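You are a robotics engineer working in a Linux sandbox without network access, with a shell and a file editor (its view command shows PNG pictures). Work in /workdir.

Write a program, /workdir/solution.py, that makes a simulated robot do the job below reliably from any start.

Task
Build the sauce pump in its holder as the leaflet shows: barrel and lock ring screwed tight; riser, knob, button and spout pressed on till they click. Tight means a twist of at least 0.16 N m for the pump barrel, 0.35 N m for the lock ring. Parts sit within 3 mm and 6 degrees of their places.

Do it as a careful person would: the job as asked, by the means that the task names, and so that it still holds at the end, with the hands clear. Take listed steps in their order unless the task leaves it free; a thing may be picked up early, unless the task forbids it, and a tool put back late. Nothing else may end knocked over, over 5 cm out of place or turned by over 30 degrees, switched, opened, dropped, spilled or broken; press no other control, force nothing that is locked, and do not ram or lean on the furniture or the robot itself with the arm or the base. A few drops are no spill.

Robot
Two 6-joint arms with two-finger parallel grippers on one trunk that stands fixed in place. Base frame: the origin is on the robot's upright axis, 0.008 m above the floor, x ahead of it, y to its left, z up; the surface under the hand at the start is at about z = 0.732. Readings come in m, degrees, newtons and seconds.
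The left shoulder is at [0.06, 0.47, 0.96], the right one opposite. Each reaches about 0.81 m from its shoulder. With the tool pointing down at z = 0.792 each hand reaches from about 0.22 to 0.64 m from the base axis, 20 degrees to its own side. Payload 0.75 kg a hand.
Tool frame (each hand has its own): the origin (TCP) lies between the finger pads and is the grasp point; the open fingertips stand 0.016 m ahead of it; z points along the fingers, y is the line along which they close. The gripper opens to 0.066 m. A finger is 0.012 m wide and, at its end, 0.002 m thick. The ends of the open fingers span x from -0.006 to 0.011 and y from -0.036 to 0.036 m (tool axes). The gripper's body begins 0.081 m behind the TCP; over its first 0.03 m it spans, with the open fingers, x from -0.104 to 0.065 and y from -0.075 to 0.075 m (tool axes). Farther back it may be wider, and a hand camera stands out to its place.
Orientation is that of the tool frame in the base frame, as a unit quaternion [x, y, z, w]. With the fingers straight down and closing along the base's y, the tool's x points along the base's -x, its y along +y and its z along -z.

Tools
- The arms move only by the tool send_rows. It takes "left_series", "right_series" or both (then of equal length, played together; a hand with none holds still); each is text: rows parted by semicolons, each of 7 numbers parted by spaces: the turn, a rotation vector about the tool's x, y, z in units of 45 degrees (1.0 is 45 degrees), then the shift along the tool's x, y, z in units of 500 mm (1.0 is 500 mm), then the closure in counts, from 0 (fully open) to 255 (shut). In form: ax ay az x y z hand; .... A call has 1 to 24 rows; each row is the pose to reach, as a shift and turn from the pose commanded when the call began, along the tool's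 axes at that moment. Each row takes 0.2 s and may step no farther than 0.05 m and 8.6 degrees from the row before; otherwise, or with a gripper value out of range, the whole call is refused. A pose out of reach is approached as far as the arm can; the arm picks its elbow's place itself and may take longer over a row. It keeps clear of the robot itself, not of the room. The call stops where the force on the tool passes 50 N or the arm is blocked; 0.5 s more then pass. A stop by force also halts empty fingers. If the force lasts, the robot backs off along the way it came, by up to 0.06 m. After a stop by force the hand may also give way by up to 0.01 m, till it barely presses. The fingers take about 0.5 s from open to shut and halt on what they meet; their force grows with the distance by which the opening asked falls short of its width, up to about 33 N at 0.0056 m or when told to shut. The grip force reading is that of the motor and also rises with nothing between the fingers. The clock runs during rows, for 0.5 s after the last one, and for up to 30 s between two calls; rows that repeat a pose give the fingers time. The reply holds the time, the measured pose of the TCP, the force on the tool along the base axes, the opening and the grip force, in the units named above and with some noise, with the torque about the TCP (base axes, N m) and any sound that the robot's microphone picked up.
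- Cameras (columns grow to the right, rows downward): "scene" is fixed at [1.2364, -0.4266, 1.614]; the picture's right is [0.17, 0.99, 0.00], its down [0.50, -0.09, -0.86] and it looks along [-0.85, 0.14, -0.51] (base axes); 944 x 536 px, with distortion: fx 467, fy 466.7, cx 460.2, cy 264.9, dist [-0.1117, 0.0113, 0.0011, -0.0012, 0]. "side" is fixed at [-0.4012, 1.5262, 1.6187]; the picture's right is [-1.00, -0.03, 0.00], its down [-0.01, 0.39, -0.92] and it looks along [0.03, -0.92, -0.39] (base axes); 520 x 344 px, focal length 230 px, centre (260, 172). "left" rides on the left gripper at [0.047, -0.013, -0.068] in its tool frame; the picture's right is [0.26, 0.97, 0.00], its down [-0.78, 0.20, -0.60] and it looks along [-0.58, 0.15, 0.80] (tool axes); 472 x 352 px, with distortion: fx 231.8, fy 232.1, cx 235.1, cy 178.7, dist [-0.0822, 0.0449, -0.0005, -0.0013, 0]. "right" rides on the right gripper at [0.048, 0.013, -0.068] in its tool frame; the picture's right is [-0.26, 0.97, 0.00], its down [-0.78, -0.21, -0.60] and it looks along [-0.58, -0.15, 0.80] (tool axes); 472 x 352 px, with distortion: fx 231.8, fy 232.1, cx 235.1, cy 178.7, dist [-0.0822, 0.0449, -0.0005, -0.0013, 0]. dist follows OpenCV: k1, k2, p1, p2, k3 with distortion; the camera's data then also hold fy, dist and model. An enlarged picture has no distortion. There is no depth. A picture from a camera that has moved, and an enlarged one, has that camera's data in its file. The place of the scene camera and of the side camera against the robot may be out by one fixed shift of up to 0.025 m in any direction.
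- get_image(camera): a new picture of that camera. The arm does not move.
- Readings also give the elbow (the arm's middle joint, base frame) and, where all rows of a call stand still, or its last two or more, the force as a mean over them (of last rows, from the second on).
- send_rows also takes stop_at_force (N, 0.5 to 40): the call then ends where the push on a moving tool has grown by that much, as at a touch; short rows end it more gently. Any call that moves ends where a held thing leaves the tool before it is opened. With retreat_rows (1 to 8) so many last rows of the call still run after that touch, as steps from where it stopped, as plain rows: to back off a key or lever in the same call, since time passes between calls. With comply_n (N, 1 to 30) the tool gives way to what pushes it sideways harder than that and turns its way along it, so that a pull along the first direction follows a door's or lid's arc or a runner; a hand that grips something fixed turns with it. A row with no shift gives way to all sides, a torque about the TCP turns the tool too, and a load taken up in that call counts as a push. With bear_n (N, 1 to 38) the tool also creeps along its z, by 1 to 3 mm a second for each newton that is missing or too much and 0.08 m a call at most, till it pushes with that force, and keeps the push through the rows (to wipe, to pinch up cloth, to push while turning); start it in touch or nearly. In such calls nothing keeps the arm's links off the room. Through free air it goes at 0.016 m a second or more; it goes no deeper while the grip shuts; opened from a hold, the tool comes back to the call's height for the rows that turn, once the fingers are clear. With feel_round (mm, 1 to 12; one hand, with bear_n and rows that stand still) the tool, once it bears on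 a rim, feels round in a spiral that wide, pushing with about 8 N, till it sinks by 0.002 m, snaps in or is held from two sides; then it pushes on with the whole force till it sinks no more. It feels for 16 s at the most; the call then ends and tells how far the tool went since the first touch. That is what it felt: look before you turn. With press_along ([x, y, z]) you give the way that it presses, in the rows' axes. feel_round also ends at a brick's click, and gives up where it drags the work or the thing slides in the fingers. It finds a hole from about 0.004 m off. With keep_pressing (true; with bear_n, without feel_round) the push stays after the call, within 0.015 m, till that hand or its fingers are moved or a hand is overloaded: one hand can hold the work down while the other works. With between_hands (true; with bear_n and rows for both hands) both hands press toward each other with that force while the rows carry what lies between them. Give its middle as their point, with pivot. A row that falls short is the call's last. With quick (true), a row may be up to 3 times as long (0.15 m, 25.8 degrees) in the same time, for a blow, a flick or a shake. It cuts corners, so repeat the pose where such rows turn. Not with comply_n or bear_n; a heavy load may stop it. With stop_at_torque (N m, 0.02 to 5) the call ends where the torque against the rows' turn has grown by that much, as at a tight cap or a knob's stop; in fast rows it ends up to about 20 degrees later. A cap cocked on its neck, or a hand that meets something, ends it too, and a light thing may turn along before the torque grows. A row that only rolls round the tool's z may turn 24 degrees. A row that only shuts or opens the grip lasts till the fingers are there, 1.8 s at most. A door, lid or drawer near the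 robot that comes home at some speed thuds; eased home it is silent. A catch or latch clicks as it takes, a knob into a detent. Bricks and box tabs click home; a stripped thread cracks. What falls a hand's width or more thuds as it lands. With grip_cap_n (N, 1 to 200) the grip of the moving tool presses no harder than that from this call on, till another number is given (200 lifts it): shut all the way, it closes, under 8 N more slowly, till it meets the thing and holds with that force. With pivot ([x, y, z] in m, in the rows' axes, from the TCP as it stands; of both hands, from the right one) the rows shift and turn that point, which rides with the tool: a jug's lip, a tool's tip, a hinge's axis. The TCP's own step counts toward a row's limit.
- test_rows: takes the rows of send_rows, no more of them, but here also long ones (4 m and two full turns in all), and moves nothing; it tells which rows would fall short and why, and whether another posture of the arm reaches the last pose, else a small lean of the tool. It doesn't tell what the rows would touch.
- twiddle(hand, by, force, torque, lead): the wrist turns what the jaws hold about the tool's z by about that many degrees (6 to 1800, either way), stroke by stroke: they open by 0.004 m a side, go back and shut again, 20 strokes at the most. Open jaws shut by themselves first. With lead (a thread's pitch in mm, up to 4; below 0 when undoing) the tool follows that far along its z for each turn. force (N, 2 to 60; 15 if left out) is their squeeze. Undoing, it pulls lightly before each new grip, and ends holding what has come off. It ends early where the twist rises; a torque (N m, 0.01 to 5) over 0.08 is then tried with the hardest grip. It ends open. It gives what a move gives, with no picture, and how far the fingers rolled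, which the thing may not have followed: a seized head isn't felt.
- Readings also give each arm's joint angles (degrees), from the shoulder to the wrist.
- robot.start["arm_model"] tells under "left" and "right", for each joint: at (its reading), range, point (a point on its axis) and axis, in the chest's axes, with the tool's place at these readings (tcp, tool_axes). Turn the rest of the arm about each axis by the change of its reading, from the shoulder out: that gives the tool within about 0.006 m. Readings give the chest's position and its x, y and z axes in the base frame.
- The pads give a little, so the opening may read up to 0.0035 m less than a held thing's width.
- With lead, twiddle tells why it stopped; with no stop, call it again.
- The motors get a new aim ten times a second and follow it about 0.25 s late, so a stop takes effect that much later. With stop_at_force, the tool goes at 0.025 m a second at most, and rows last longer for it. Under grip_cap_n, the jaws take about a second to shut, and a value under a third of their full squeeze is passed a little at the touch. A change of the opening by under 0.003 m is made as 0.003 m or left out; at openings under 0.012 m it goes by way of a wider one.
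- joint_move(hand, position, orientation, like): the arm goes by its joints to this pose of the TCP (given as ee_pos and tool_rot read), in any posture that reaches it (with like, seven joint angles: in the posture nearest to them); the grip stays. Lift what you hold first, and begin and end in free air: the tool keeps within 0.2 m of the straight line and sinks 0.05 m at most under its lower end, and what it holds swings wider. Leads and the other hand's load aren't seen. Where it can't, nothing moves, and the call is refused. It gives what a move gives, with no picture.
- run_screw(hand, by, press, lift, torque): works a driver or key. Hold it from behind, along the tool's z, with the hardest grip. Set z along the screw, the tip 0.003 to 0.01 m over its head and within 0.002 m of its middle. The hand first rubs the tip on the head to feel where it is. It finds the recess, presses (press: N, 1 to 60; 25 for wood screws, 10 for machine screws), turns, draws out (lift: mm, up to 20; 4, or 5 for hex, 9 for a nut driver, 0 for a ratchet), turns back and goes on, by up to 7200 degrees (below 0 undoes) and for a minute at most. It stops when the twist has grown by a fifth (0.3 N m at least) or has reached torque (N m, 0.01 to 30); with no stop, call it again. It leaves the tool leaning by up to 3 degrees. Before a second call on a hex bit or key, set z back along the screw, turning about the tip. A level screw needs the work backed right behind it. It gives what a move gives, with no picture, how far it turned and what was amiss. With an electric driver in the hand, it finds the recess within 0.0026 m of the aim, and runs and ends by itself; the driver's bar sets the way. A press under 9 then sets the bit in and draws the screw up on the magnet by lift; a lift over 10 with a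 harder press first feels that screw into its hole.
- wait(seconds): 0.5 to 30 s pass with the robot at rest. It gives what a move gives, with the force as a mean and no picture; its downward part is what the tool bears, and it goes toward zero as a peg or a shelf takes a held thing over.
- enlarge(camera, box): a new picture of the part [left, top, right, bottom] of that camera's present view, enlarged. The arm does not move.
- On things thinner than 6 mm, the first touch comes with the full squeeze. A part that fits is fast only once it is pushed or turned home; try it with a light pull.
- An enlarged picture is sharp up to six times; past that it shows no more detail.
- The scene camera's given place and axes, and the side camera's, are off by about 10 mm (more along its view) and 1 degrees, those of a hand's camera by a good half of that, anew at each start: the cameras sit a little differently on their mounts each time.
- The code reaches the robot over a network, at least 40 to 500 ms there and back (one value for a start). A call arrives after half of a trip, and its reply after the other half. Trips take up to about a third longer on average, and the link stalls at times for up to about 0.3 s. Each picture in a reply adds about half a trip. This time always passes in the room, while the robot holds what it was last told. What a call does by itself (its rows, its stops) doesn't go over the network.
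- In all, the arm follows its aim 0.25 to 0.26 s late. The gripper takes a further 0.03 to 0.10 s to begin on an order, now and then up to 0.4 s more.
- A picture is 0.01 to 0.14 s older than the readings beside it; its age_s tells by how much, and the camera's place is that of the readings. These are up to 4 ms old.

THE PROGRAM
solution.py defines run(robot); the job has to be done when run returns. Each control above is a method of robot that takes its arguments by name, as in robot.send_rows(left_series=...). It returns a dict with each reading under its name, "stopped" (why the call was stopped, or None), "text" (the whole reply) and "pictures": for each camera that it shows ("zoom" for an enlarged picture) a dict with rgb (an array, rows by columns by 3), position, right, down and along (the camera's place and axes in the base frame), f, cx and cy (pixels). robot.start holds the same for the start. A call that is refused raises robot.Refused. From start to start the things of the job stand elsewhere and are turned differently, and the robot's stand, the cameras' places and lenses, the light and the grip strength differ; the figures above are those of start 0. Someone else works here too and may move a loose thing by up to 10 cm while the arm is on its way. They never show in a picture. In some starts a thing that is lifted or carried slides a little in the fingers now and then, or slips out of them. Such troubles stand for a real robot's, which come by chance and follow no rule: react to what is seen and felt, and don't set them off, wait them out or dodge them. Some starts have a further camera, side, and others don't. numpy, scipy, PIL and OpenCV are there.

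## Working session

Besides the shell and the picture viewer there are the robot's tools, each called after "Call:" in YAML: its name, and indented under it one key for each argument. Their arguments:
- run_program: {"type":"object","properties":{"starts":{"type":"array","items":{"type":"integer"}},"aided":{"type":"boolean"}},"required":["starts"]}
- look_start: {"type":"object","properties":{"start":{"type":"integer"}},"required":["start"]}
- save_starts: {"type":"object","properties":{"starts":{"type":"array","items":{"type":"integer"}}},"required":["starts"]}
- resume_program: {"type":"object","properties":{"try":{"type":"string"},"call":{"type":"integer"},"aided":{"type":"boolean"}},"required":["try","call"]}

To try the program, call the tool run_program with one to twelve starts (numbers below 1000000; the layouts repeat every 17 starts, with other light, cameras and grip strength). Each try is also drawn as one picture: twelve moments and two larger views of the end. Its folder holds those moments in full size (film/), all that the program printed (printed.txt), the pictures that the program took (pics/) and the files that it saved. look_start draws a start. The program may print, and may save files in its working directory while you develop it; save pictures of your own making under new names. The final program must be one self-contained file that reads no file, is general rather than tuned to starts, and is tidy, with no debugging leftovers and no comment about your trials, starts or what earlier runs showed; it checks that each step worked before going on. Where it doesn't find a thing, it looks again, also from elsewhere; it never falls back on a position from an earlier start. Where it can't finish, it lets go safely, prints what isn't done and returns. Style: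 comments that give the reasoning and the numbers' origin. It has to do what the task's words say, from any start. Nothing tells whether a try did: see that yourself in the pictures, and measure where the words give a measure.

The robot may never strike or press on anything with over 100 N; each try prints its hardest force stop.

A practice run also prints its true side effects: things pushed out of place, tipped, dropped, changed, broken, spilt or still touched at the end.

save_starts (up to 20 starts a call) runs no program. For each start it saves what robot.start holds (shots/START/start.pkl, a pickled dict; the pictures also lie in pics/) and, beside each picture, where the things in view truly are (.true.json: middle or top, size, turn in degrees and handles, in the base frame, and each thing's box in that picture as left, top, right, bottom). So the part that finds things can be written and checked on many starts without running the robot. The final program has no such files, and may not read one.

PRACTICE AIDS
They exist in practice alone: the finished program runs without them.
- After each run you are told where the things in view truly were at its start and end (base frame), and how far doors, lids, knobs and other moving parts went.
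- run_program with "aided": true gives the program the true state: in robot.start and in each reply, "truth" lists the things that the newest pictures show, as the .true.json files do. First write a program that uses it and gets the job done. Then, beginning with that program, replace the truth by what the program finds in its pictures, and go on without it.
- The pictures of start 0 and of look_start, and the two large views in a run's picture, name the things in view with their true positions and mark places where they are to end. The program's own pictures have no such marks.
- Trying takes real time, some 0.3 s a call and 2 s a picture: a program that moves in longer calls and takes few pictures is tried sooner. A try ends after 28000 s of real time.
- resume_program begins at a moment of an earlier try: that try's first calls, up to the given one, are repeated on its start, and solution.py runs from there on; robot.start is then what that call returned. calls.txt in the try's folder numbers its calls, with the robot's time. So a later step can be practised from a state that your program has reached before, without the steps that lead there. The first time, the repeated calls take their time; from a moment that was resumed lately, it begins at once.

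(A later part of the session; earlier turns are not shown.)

```bash
cd /workdir && wc -l src/*.py && cat src/k_search.py && cat src/e_shapes.py
```

```text
   107 src/a_geometry.py
   304 src/b_arm.py
    64 src/c_view.py
    96 src/d_calibrate.py
   189 src/e_shapes.py
   154 src/f_parts.py
    27 src/g_gripper.py
   154 src/h_fit.py
   202 src/i_find.py
   184 src/j_bench.py
   197 src/k_search.py
   226 src/l_plan.py
   277 src/m_handle.py
   481 src/n_build.py
  2662 total


# ---------------------------------------------------------------- taking stock

TABLE_AREA = (0.18, -0.75), (0.86, 0.72)  # all that the arms reach
# Close-ups meet 40 to 75 % of a thing's lines where it is, and a quarter at the most where it is not.
FOUND = 0.3


def sunk(bench, kind, place, *but):
    """How deep a thing would be in the table or in the things known."""
    points = apply(place, kind.shape.skin[::3])
    depths = [shape.depth(apply(inverse(its_place), points)).min() for shape, its_place in bench.hiders(*but)
              if length(apply(its_place, shape.middle) - points.mean(0)) < shape.radius + kind.shape.radius]
    return -min([points[:, 2].min() - bench.table, *depths])


def is_known(bench, kind, place):
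    return any(other.kind is kind and length(other.middle - apply(place, kind.shape.middle)) < 6 * MM for other in bench.things)


def glints_on(carrier, most=4):
    """Guesses for a ball on a carrier: the level or hollow spots over which its close-ups show a glint."""
    low, high = carrier.shape.points.min(0), carrier.shape.points.max(0)
    heights = np.arange(high[2] + 9 * MM, 8 * MM, -MM)
    columns = np.stack(np.meshgrid(*[np.arange(low[k], high[k], 3 * MM) for k in (0, 1)], heights), -1)
    touching = carrier.shape.depth(columns) < 8 * MM
    drop = touching.argmax(-1).astype(np.uint8)
    steady = (drop > 0) & (drop == cv2.dilate(drop, np.ones((3, 3))))
    middles = apply(carrier.place, columns[(*np.nonzero(steady), drop[steady])])
    scores, found = np.array([min(glint(view, middle) for view in carrier.views[-2:]) for middle in middles]), []
    while len(found) < most and scores.max() > 0.25:
        found.append((scores.max() / 2, pose(position=middles[scores.argmax()] - BALL.shape.middle)))
        scores[np.linalg.norm(middles - middles[scores.argmax()], axis=1) < 12 * MM] = 0
    return found


def suspects(bench, kind, chart, rests, carrier):
    """Rated poses where a thing of this kind may lie, on a carrier or (with None) anywhere."""
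    outline_of_carrier = carrier and cKDTree(carrier.skin[:, :2])

    def allowed(points):
        return outline_of_carrier.query(points[:, :2])[0] < 10 * MM if carrier else bench.margin(points) > -0.05

    guesses = chart.guesses(kind, rests, allowed, bench.neutral, 8)
    if kind is LEAFLET:
        # It stands behind the work and faces the robot. No single view shows enough of it for a fit.
        return [(score, place) for score, place in guesses if min(place[0, 0], place[0, 3]) > 0.6]
    guesses = [(score, place) for score, place in guesses if score > 0.4 * guesses[0][0] or kind is BALL]
    if not carrier and (kind is BALL or kind is SPRING and len(rests) > 1):
        guesses = guesses[:4] + chart.sparkles(kind, allowed, bench.neutral)
    elif kind is BALL and carrier.views:
        guesses += glints_on(carrier)
    rated = []
    for score, place in guesses:
        views = carrier and carrier.views or chart.best_views(apply(place, kind.shape.middle))
        # What lies on a carrier may lean on its rim.
        spread = (4, 4, 4, 6, 6, 6) if carrier else (4, 4, 2, 2, 2, 6) if kind in PARTS else (4, 4, 1, 0.3, 0.3, 3)
        place, share = match(kind, [place], views, spread, [(carrier.shape, carrier.place)] if carrier else [])
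        rating = (share + 0.5 * score) * ramp(sunk(bench, kind, place), 12 * MM, 5 * MM)
        if kind is BALL and views:
            rating *= 0.25 + 0.75 * ramp(np.mean([glint(view, apply(place, kind.shape.middle)) for view in views]), 0.05, 0.3)
        rated.append((rating * (not is_known(bench, kind, place)), place))
    return rated


def examine(bench, kind, places):
    """Take two close-ups where these poses lie. Returns how well the best of them proves true, and that thing."""
    def merit(place, share):
        # The table's height is known to 2 mm, and the shapes overlap by up to 1 mm where they touch.
        overlap = sunk(bench, kind, place) - 1 * MM - 2 * MM * (apply(place, kind.shape.points)[:, 2].min() < bench.table)
        return share * ramp(overlap, min(8 * MM, 0.4 * kind.shape.radius), 0)

    thing = Thing(kind, places[0])
    try:
        for slant in (15, 40):
            bench.look(thing, slant, 15 * MM)
    except Trouble:
        log("unseen", kind.name, thing.middle.round(3), extra(bench.working))
        return 0, None
    if kind.symmetry != "ball" and abs(thing.place[2, 2]) < 0.7:
        # A lying thing is easily taken end for end, and may have rolled.
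        places += [turned(thing.place, rot_z(180), thing.middle), *kind.rolls(places[0])[1:]]
    fits = [match(kind, [place], thing.views, (5, 5, 3, 4, 4, 6), bench.hiders()) for place in places]
    place, share = max(fits, key=lambda entry: merit(*entry))
    if kind in PARTS and kind is not BALL and 0.5 * FOUND < share < 1.5 * FOUND:
        # It may lean, or rest on another face.
        foot = np.r_[apply(place, kind.shape.middle)[:2], thing.skin[:, 2].min()]
        places = [turned(place, rot(turn), thing.middle) for turn in np.radians(20) * np.vstack([np.eye(3), -np.eye(3)])]
        places += [pose(rot_z(yaw), foot) @ rest for rest in kind.rests for yaw in kind.headings(rest, 24)]
        fits += [match(kind, [place], thing.views, (5, 5, 3, 8, 8, 10), bench.hiders()) for place in places]
    thing.place = kind.like(max(fits, key=lambda entry: merit(*entry))[0])
    share = bench.measure(thing, (1.5, 1.5, 1.5, 2, 2, 2))
    log("examined", kind.name, thing.middle.round(3), round(share, 2), round(sunk(bench, kind, thing.place) / MM, 1), round(merit(thing.place, share), 2))
    return merit(thing.place, share) * (not is_known(bench, kind, thing.place)), thing


def hunt(bench, kind, chart, rests, sites=10):
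    """A thing of this kind that the chart shows besides those known, or None. So many sites may get a close look."""
    rated = suspects(bench, kind, chart, rests, None)
    rating, place = max(rated, key=itemgetter(0), default=(0, None))
    if kind in (LEAFLET, DISH):
        # These are only to be kept clear of, so they need no close look.
        return Thing(kind, place) if rating > (0.55 if kind is DISH else 0.07) else None
    if rating > 0.7 and kind not in (HOLDER, BOARD, BALL):
        return Thing(kind, place)
    for carrier in bench.things:
        if carrier.kind in CARRIERS and kind not in (HOLDER, BOARD) and (rating < 0.45 or kind is BALL):
            rated += suspects(bench, kind, chart, rests, carrier)
    places = [place for rating, place in sorted(rated, key=itemgetter(0), reverse=True) if rating > 0.15]
    best = (FOUND, None)
    for count in range(sites):
        # A middling fit counts only if the next few sites do no better.
        if not places or best[1] and best[0] > FOUND + 0.15 - 0.04 * count:
            break
        site = [length(apply(place, kind.shape.middle) - apply(places[0], kind.shape.middle)) < 0.6 * kind.shape.radius + 4 * MM
                for place in places]
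        best = max(best, examine(bench, kind, [place for place, here in zip(places, site) if here][:5]), key=itemgetter(0))
        places = [place for place, here in zip(places, site) if not here]
    return best[1]


def sweep(bench):
    """Pictures of the whole table."""
    views = []
    for arm in bench.arms:
        for q in SURVEY:
            bench.travel(arm, q)
            views.append(arm.picture())
    return views


def take_stock(bench):
    """Calibrate, then find the things; the plainest first, so that they no longer pass for the harder ones."""
    for arm in bench.arms:
        arm.follow(arm.arc(arm.q, PARKED))
    views = sweep(bench)
    bench.table, veins = calibrate(bench.arms, views, bench.table)
    bench.edges = ConvexHull(veins).equations
    log("calibrated", round(bench.table, 4), len(veins))
    chart = Chart(views, bench.table, *TABLE_AREA)
    # The tall things come before any that need a close look, which brings the hand low.
    for kind in (LID, LEAFLET, PISTON, DISH, BLOCK, HOLDER, BOARD, GUIDE, BUTTON, RING, LOCK_RING, KNOB, SPRING,
                 BARREL, RISER, SPOUT, BALL):
        for _ in range(kind.count):
            thing = hunt(bench, kind, chart, kind.usual_rests())
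            log("stock", kind.name, thing and thing.middle.round(3))
            if thing:
                bench.things.append(thing)
                chart.erase(kind, thing.place)
                if kind is LID:
                    bench.neutral = chart.cast_of(kind, thing.place)
        dishes = [thing.place for thing in bench.things if thing.kind is DISH]
        if kind is DISH and dishes:
            nearest = max(dishes, key=lambda place: place[1, 3])
            bench.things.append(Thing(RECIPE_CORNER, nearest @ pose(rot_z(180 * (nearest[0, 0] < 0)))))


def chart_around(bench, points, level):
    """A chart of a level within 16 cm of the way between two points, from new pictures."""
    low, high, views = np.min(points, axis=0)[:2], np.max(points, axis=0)[:2], []
    along = np.linspace(*points, int(length(high - low) / 0.12) + 1)[:, :2]
    for x, y in [*(along[-1] + 0.07 * np.array([(1, 1), (1, -1), (-1, -1), (-1, 1)])), *along[::-1]]:
        try:
            arm, q = bench.viewpoint(bench.arms, Thing(LID, pose(position=[x, y, level])), 10)
            bench.travel(arm, q)
        except Trouble:
            continue
        views.append(arm.picture())
    return Chart(views, level, low - 0.16, high + 0.16)


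def find_again(bench, kind, *points):
    """Look for a thing that is missing, however it lies: between the two points where it got lost, then everywhere."""
    def charts():
        if points:
            yield chart_around(bench, points, bench.table), 4
        for lid in bench.things:
            if lid.kind is LID and lid.place[2, 3] > bench.table + Chart.CEILING:
                yield chart_around(bench, [lid.middle] * 2, lid.place[2, 3]), 3
        yield Chart(sweep(bench), bench.table, *TABLE_AREA), 10

    def search(chart, sites, *choices):
        for other in bench.things:
            if np.abs(other.skin[:, 2] - chart.table - Chart.CEILING / 2).min() < Chart.CEILING / 2:
                chart.erase(other.kind, other.place)
        return next(filter(None, (hunt(bench, kind, chart, rests, sites) for rests in choices)), None)

    # Of a long part that stands, only the top shows from above. That takes a chart of a higher level.
    higher = Chart.CEILING + 2 * Chart.LAYER
    standing = [shifted(rest, -higher * UP) for rest in kind.rests if apply(rest, kind.shape.points)[:, 2].max() > 1.4 * higher]
    for chart, sites in charts():
        thing = (standing and search(Chart(chart.views, chart.table + higher, chart.low, chart.high), 2, standing)
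                 or search(chart, sites, *(kind.usual_rests(), kind.rests)[:len(kind.rests)]))
        if thing:
            return thing
    raise Trouble(f"the {kind.name} is nowhere to be seen")


# ---------------------------------------------------------------- shapes
# A shape tells how far a point lies from it (for collisions and hidden lines) and which lines a camera sees on it.
# Dimensions are given in millimetres.

def outline(*discs):
    """Points and outward normals round the convex hull of discs (x, y, radius)."""
    discs = np.array(discs, float) * MM
    angles = np.radians(np.arange(0, 360, 0.25))
    normals = np.c_[np.cos(angles), np.sin(angles)]
    outermost = discs[np.argmax(normals @ discs[:, :2].T + discs[:, 2], axis=1)]
    return outermost[:, :2] + outermost[:, 2:] * normals, normals


def rectangle(long, wide):
    return [(x * long / 2, y * wide / 2, 0) for x in (-1, 1) for y in (-1, 1)]


class Swept:
    """A profile of (radius, height) corners swept round the z axis, or round a core given as a hull of discs.

    The profile runs outward, up and inward; one that begins and ends at radius 0 fills its core.
    """
    CELL = 0.2 * MM

    def __init__(self, profile, core=((0, 0, 0),), at=(0, 0, 0), rotation=np.eye(3)):
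        self.corners = np.array(profile, float) * MM
        self.frame = pose(rotation, np.array(at) * MM)
        self.core, self.normals = outline(*core)
        self.round = len(core) == 1
        self.solid = self.corners[0, 0] == 0
        closed = self.corners.copy()
        if self.solid:
            closed = np.vstack([[-1, closed[0, 1]], closed, [-1, closed[-1, 1]]])
        self.low, self.high = self.corners.min(0) - 5 * MM, self.corners.max(0) + 5 * MM
        grid = np.stack(np.meshgrid(*[np.arange(a, b + self.CELL, self.CELL) for a, b in zip(self.low, self.high)],
                                    indexing="ij"), -1)
        nearest, crossings = np.inf, 0
        for a, b in zip(closed, np.roll(closed, -1, axis=0)):
            offset = grid - a
            share = np.clip(offset @ unit(b - a) / max(length(b - a), 1e-9), 0, 1)
            nearest = np.minimum(nearest, np.linalg.norm(offset - share[..., None] * (b - a), axis=-1))
            left = offset[..., 1] * (b - a)[0] > offset[..., 0] * (b - a)[1]
            crossings += ((a[1] > grid[..., 1]) != (b[1] > grid[..., 1])) & (left == (b[1] > a[1]))
        self.field = np.where(crossings % 2, -nearest, nearest)
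        self.points = apply(self.frame, np.vstack([self.ring(r, z, 2 * MM)[0] for r, z in self.corners]))

    def depth(self, points):
        local = (points - self.frame[:3, 3]) @ self.frame[:3, :3]
        if self.round:
            radius = np.hypot(local[..., 0], local[..., 1])
        else:
            normals = self.normals[::20]
            radius = (local[..., :2] @ normals.T - (self.core[::20] * normals).sum(1)).max(-1)
        r, z = np.clip(radius, self.low[0], self.high[0]), np.clip(local[..., 2], self.low[1], self.high[1])
        near = self.field[((r - self.low[0]) / self.CELL + 0.5).astype(int),
                          ((z - self.low[1]) / self.CELL + 0.5).astype(int)]
        return near + np.hypot(np.maximum(radius - r, 0 if self.solid else r - radius), local[..., 2] - z)

    def ring(self, radius, height, step):
        """Evenly spaced points, with tangents, on the line that one corner of the profile draws."""
        path = self.core + max(radius, 0.01 * MM) * self.normals
        path = np.vstack([path, path[:1]])
        run = np.r_[0, np.cumsum(np.linalg.norm(np.diff(path, axis=0), axis=1))]
        count = int(run[-1] / step) + 1
        marks = (np.arange(count) + 0.5) * run[-1] / count
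        turn = np.interp(marks, run, np.linspace(0, 2 * np.pi, len(run)))
        return (np.c_[np.interp(marks, run, path[:, 0]), np.interp(marks, run, path[:, 1]), np.full(count, height)],
                np.c_[-np.sin(turn), np.cos(turn), np.zeros(count)])

    def lines(self, eye, step):
        """Points and tangents of the corners' rings, and of the outlines where the faces turn away from the eye."""
        eye = (eye - self.frame[:3, 3]) @ self.frame[:3, :3]
        found = [self.ring(r, z, step) for r, z in self.corners if r > 0]
        out = ((eye[:2] - self.core) * self.normals).sum(1)
        for a, b in zip(self.corners, np.roll(self.corners, -1, axis=0)):
            if abs(b[1] - a[1]) < 0.5 * step or a[0] == b[0] == 0:
                continue
            facing = (b[1] - a[1]) * (out - a[0]) - (b[0] - a[0]) * (eye[2] - a[1]) > 0
            count = int(length(b - a) / step) + 1
            for k in np.nonzero(facing != np.roll(facing, 1))[0]:
                start, end = (np.r_[self.core[k] + r * self.normals[k], z] for r, z in (a, b))
                found.append((start + np.outer((np.arange(count) + 0.5) / count, end - start),
                              np.tile(unit(end - start), (count, 1))))
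        points, tangents = (np.vstack(column) for column in zip(*found))
        return apply(self.frame, points), tangents @ self.frame[:3, :3].T


class Wire:
    """All points within a radius of a path: a bent tube or, if the path is one point, a ball."""

    def __init__(self, path, radius):
        path, self.radius = np.array(path, float) * MM, radius * MM
        run = np.r_[0, np.cumsum(np.linalg.norm(np.diff(path, axis=0), axis=1))]
        marks = np.linspace(0, run[-1], int(run[-1] / (0.5 * MM)) + 1)
        self.path = np.stack([np.interp(marks, run, column) for column in path.T], -1)
        self.tree = cKDTree(self.path)
        ways = unit(np.array([way for way in np.ndindex(3, 3, 3) if way != (1, 1, 1)]) - 1.0)
        self.points = (self.path[::8, None] + self.radius * ways).reshape(-1, 3)

    def depth(self, points):
        return self.tree.query(points)[0] - self.radius

    def lines(self, eye, step):
        if len(self.path) == 1:
            sight = unit(self.path - eye)
            first = unit(np.cross(sight, [0.6, 0.7, 0.1]))
            angles = np.arange(0, 2 * np.pi, step / self.radius)[:, None]
            middles, sides = self.path, np.cos(angles) * first + np.sin(angles) * np.cross(sight, first)
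        else:
            # A thin tube gets more points than its length is worth, as it tells most about the turn of its part.
            every = slice(None, None, max(int(step / (1.2 * MM)), 1))
            middles, sight = np.tile(self.path[every], (2, 1)), np.tile(unit(self.path[every] - eye), (2, 1))
            ahead = np.gradient(self.path, axis=0)[every]
            sides = unit(np.cross(sight, np.vstack([ahead, -ahead])))
        sine = self.radius / np.linalg.norm(middles - eye, axis=1, keepdims=True)
        return middles + self.radius * (sides * np.sqrt(1 - sine ** 2) - sight * sine), np.cross(sight, sides)


class Hull:
    """A convex solid, of which no lines are used."""

    def __init__(self, corners):
        self.points = np.array(corners, float) * MM
        self.faces = np.unique(ConvexHull(self.points).equations.round(6), axis=0)

    def depth(self, points):
        return (points @ self.faces[:, :3].T + self.faces[:, 3]).max(-1)


class Shape:
    """Solids, less cavities."""

    def __init__(self, *solids, cavities=()):
        self.solids, self.cavities = solids, cavities
        self.points = np.vstack([solid.points for solid in solids])
        self.middle = (self.points.min(0) + self.points.max(0)) / 2
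        self.radius = np.linalg.norm(self.points - self.middle, axis=1).max()

    def depth(self, points):
        inner = np.min([solid.depth(points) for solid in self.solids], axis=0)
        return np.max([inner] + [-cavity.depth(points) for cavity in self.cavities], axis=0)

    @cached_property
    def skin(self):
        """Points spread over the surface, a few millimetres apart: random ones are slid onto it."""
        spacing, chance = max(3 * MM, self.radius / 18), np.random.default_rng(0)
        points = chance.uniform(self.points.min(0) - 3 * MM, self.points.max(0) + 3 * MM, (12000, 3))
        for _ in range(3):
            slope = np.stack([self.depth(points + step) - self.depth(points - step) for step in 0.5 * MM * np.eye(3)], -1)
            points -= unit(slope) * self.depth(points)[:, None]
        points = np.vstack([self.points, points])
        points = points[np.abs(self.depth(points)) < 0.3 * MM]
        return points[np.unique(np.round(points / spacing), axis=0, return_index=True)[1]]

    def lines(self, eye, step):
        found = [piece.lines(eye, step) for piece in (*self.solids, *self.cavities)]
        points, tangents = (np.vstack(column) for column in zip(*found))
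        keep = np.abs(self.depth(points)) < 0.25 * MM
        return points[keep], tangents[keep]

    def hides(self, points, eye):
        """Whether the shape stands between these points and the eye, found by stepping along each sight line."""
        ways = unit(eye - points)
        nearest = ((self.middle - points) * ways).sum(1)
        half = self.radius ** 2 - ((points + nearest[:, None] * ways - self.middle) ** 2).sum(1)
        half = np.sqrt(np.maximum(half, 0))
        gone = np.maximum(nearest - half, 0.8 * MM)
        end = np.minimum(nearest + half, np.linalg.norm(eye - points, axis=1))
        hidden, going = np.zeros(len(points), bool), np.nonzero(gone < end)[0]
        for count in range(60):
            if not len(going):
                break
            depth = self.depth(points[going] + gone[going, None] * ways[going])
            hidden[going] = depth < -0.2 * MM
            gone[going] += np.maximum(depth, (0.6 + 0.05 * count) * MM)
            going = going[~hidden[going] & (gone[going] < end[going])]
        return hidden


class Silhouette(Shape):
    """A shape of which only the lines count that have the background on one side."""

    def lines(self, eye, step):
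        points, tangents = super().lines(eye, step)
        aside = 0.5 * MM * unit(np.cross(points - eye, tangents))
        inner = np.all([self.hides(eye + 3 * (points + side * aside - eye), eye) for side in (-1, 1)], axis=0)
        return points[~inner], tangents[~inner]
```

```bash
cd /workdir && cat src/f_parts.py
```

```text
# ---------------------------------------------------------------- the parts
# Measured in close-ups. Each part's frame is at its foot, z up as it sits in the pump. The pump's own frame is the
# holder's: on the table under the barrel, x toward the riser.

SPAN = 66  # from the barrel's axis to the riser's
EGG = ((0, 0, 10), (SPAN, 0, 0))


def bore(radius, top, *floors, x=0):
    """A round cavity, open above; floors are (radius, height) from the deepest up."""
    steps = [corner for (r, z), (_, above) in zip(floors, floors[1:]) for corner in ((r, z), (r, above))]
    return Swept([(0, floors[0][1]), *steps, floors[-1], (radius, top), (radius, top + 2), (0, top + 2)], at=(x, 0, 0))


Bulk = namedtuple("Bulk", "centre mass")


class Kind:
    """A kind of thing. symmetry is "none", "round", "reversible" (round, with like ends) or "ball"."""

    def __init__(self, name, colour, symmetry, shape, usual=(0,), count=1):
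        self.name, self.colour, self.symmetry, self.shape = name, colour, symmetry, shape
        self.usual, self.count = usual, count

    def apart(self, a, b):
        """How far the thing moves between two poses, leaving out turns that do not show."""
        arm = self.shape.radius * (self.symmetry != "ball")
        marks = self.shape.middle + arm * np.array([[0, 0, 1], [0, 0, -1], [self.symmetry == "none", 0, 0]])
        return np.linalg.norm(apply(a, marks) - apply(b, marks), axis=1).max()

    def like(self, place, other=None):
        """The same pose, turned as near to another as its symmetry allows; by default so that its y lies level."""
        if self.symmetry == "none":
            return place
        axis = place[:3, 2]
        if other is None:
            axis = UP if self.symmetry == "ball" else -axis if self.symmetry == "reversible" and axis[2] < 0 else axis
            rotation = rot_z(bearing(axis)) @ rot_y(angle_between(axis, UP))
        elif self.symmetry == "ball":
            rotation = other[:3, :3]
        else:
            rotation = Rotation.align_vectors(axis, other[:3, 2])[0].as_matrix() @ other[:3, :3]
        return pose(rotation, apply(place, self.shape.middle) - rotation @ self.shape.middle)

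    def headings(self, rest, step):
        """Turns about the upright, so many degrees apart, that make a difference to it in this rest."""
        return np.arange(0, 360, step if self.symmetry == "none" or abs(rest[2, 2]) < 0.99 else 360)

    def rolls(self, place, most=36):
        """A pose and, for the spout, those rolled aside: its thin tube has too few lines to draw a fit round."""
        return [place @ pose(rot_z(roll)) for roll in sorted(range(-most, most + 1, 12), key=abs) if self is SPOUT or not roll]

    def lookalikes(self, place):
        """A pose and those that are easily taken for it: rolled, or end for end."""
        flipped = place @ turned(np.eye(4), rot([np.pi, 0, 0]), self.shape.middle)
        return self.rolls(place, 180) + [flipped] * (self in PARTS and self.symmetry in ("none", "round"))

    def usual_rests(self):
        return [rest for rest in self.rests if any(abs(angle_between(rest[:3, 2], UP) - tilt) < 6 for tilt in self.usual)]

    @cached_property
    def bulk(self):
        """Its centre of mass and its mass in kg, if it is of steel or of plastic."""
        low, high = self.shape.points.min(0), self.shape.points.max(0)
        cloud = np.random.default_rng(0).uniform(low, high, (20000, 3))
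        inside = self.shape.depth(cloud) < 0
        return Bulk(cloud[inside].mean(0), inside.mean() * np.prod(high - low) * (7900 if self.colour == "steel" else 1300))

    def leanings(self, rest):
        """Poses on the edge of its foot from which it safely falls back into this rest."""
        def tipped(heading, tilt):
            place = turned(rest, rot_z(heading) @ rot_y(tilt) @ rot_z(-heading), apply(rest, self.bulk.centre))
            return shifted(place, -apply(place, self.shape.points)[:, 2].min() * UP)

        found = []
        for heading in bearing(rest[:3, 0] if abs(rest[2, 0]) < 0.7 else rest[:3, 2]) + np.arange(0, 360, 90):
            rises = np.diff([apply(tipped(heading, tilt), self.bulk.centre)[2] for tilt in range(3, 49, 3)]) > 0.02 * MM
            tilt = 0.55 * (3 + 3 * np.argmin([*rises, False]))
            found += [tipped(heading, tilt)] if tilt > 12 else []
        return found

    @cached_property
    def rests(self):
        """Its poses on a level top, middle over the origin: upright, and where else its centre of mass lies low."""
        chance, points = np.random.default_rng(0), self.shape.points
        if self.symmetry == "none":
            ups = unit(np.vstack([np.unique(-ConvexHull(points).equations[:, :3].round(2), axis=0),
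                                  chance.normal(size=(1500, 3))]))
        else:
            last = {"round": 180, "reversible": 90, "ball": 0}[self.symmetry]
            ups = np.array([[np.sin(a), 0, np.cos(a)] for a in np.radians(range(last + 1))])
        heights = ups @ self.bulk.centre - (ups @ points.T).min(1)
        steady = np.where(ups @ ups.T > np.cos(np.radians(14)), heights, 1).argmin(1) == np.arange(len(ups))
        rests = []
        for up in [UP, *ups[steady & (heights < 2.5 * heights.min() + 6 * MM * (self.symmetry != "none")) & (ups[:, 2] < 0.95)]]:
            rotation = Rotation.align_vectors(UP, up)[0].as_matrix()
            rests.append(pose(rotation, -np.r_[(rotation @ self.shape.middle)[:2], (points @ up).min()]))
        return rests


HOLDER = Kind("holder", "black", "none", Shape(
    Swept([(0, 0), (0.01, 0), (0.01, 5), (0, 5)], rectangle(177, 118.5), at=(27.7, 0, 0)),
    Swept([(18.8, 5), (29.3, 5), (29.3, 18), (18.8, 18)], EGG),
    *[Swept([(0, 5), (4, 5), (4, 7.5), (0, 7.5)], at=(x, y, 0)) for x in (-53.5, 109) for y in (-51, 51)]))
BOARD = Kind("drying board", "blue", "none", Shape(
    Swept([(0, 0), (0.01, 0), (0.01, 8), (0, 8)], rectangle(208, 88)),
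    *[Swept([(0, 8), (7.7, 8), (7.7, 22), (0, 22)], at=(x, 0, 0)) for x in (-75, -15)],
    *[Swept([(5.2, 8), (8.6, 8), (8.6, 13), (5.2, 13)], at=(75, y, 0)) for y in (-22, 22)]))
LEAFLET = Kind("leaflet", "white", "none", Shape(
    Swept([(0, -4), (0.01, -4), (0.01, 0), (0, 0)], rectangle(297, 420), at=(69, 0, 134), rotation=rot_y(-62))))
DISH = Kind("dish", "white", "none", Shape(
    Swept([(0, 0), (4, 0), (8, 14), (5, 14), (2, 3), (0, 3)], rectangle(214, 84))), count=2)
# A recipe card stands behind the dishes, where the cameras get no full view. Its corner of the table is kept clear.
RECIPE_CORNER = Kind("recipe card", None, "none", Shape(Hull(list(itertools.product((190, 450), (-450, -130), (0, 280))))))
BLOCK = Kind("valve block", "white", "none", Shape(
    Swept([(0, 0), (17.9, 0), (17.9, 34), (0, 34)], EGG),
    cavities=[bore(22.8, 34, (8.7, 12), (22.8, 18.3)), bore(12.8, 34, (8.7, 12), (12.8, 18.3), x=SPAN)]))
BALL = Kind("valve ball", "steel", "ball", Shape(Wire([(0, 0, 8)], 8)), count=2)
BARREL = Kind("pump barrel", "steel", "round", Shape(Swept(
    [(18, 0), (21.5, 0), (21.5, 9.1), (21.5, 76), (26.6, 76), (26.6, 84.7), (21.1, 84.7), (21.1, 101), (19.2, 101),
     (18, 100)])), usual=(90,))
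RISER = Kind("riser pipe", "steel", "round", Shape(Swept(
    [(8.7, 0), (11.9, 0), (11.9, 79.2), (15.8, 79.2), (15.8, 85), (11.9, 85), (11.9, 92), (8.9, 92), (8.9, 108),
     (7.7, 109), (5.9, 109), (5.9, 82), (8.7, 82)])), usual=(90,))
SPRING = Kind("return spring", "steel", "reversible", Shape(Swept([(14.2, 0), (16.7, 4), (16.7, 42), (14.2, 42)])))
SPRING_ENVELOPE = Silhouette(Swept([(13.3, 1), (15.2, -0.2), (17, 1), (17, 44), (15.2, 45.2), (13.3, 44)]))
SPRING_COILS = Shape(Wire([rot_z(angle) @ [15.2, 0, np.interp(angle, (0, 270, 2070, 2340), (1.6, 4.2, 40.8, 43.4))]
                           for angle in range(0, 2341, 15)], 1.6))
PISTON = Kind("piston", "white", "round", Shape(Swept(
    [(0, 0), (13, 0), (13, 2.5), (17.4, 2.5), (17.4, 7.5), (17.4, 10.4), (17.4, 16), (4.5, 16), (4.5, 95), (3.2, 95),
     (3.2, 105), (2.2, 106), (0, 106)])))
GUIDE = Kind("rod guide", "yellow", "round", Shape(Swept(
    [(5.1, 0), (17, 0), (17, 10.3), (20.9, 10.3), (20.9, 13.8), (11, 13.8), (11, 23.6), (10.6, 24), (5.9, 24),
     (5.1, 23.2)])))
LID = Kind("pump lid", "steel", "none", Shape(
    Swept([(0, 0), (74.8, 0), (74.8, 14), (71.9, 14), (71.9, 2), (0, 2)], at=(22, 0, 0)),
    cavities=[bore(22.8, 2, (22.8, -2)), bore(13, 2, (13, -2), x=SPAN)]))
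LOCK_RING = Kind("lock ring", "black", "round", Shape(Swept(
    [(22, 0), (28.2, 0), (28.2, 18.8), (27.2, 19), (27.2, 22), (13, 22), (12.2, 21.2), (12.2, 18), (22, 18)])))
RING = Kind("portion ring", "green", "reversible", Shape(Swept(
    [(5, 0.8), (5.9, 0), (12, 0.3), (12, 8.7), (5.9, 9), (5, 8.2)])), count=2)
KNOB = Kind("pump knob", "black", "round", Shape(Swept(
    [(0, 10), (3.5, 10), (3.5, 0), (10.8, 0), (10.8, 11.2), (21, 15), (21, 17.7), (21, 22.6), (20.5, 23), (14.2, 23),
     (13.4, 22.2), (13.4, 18), (0, 18)])))
BUTTON = Kind("colour button", "red", "round", Shape(Swept(
    [(0, 0), (11.9, 0), (12.9, 1), (12.9, 12.4), (10.4, 15), (0, 15)])))
SPOUT = Kind("spout", "steel", "none", Shape(
    Swept([(0, 18), (9.3, 18), (9.3, 1.7), (10.8, 0), (13.4, 0), (13.4, 18), (13.4, 28.1), (9.4, 32.1), (0, 32.1)]),
    Wire([(12, 0, 25.3), (39.7, 0, 27.9), (43.4, 0, 27.6), (46.4, 0, 25.9), (48.6, 0, 22.8), (52, 0, 15.4)], 4.4),
    cavities=[Swept([(0, -6), (7.4, -6), (4.5, 0), (0, 0)], at=(52, 0, 15.4), rotation=rot_y(-25))]), usual=(90, 180))
PARTS = (BLOCK, BALL, BARREL, RISER, SPRING, PISTON, GUIDE, LID, LOCK_RING, RING, KNOB, BUTTON, SPOUT)
CARRIERS = (HOLDER, BOARD, LID, RING)  # other things may lie on these
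```

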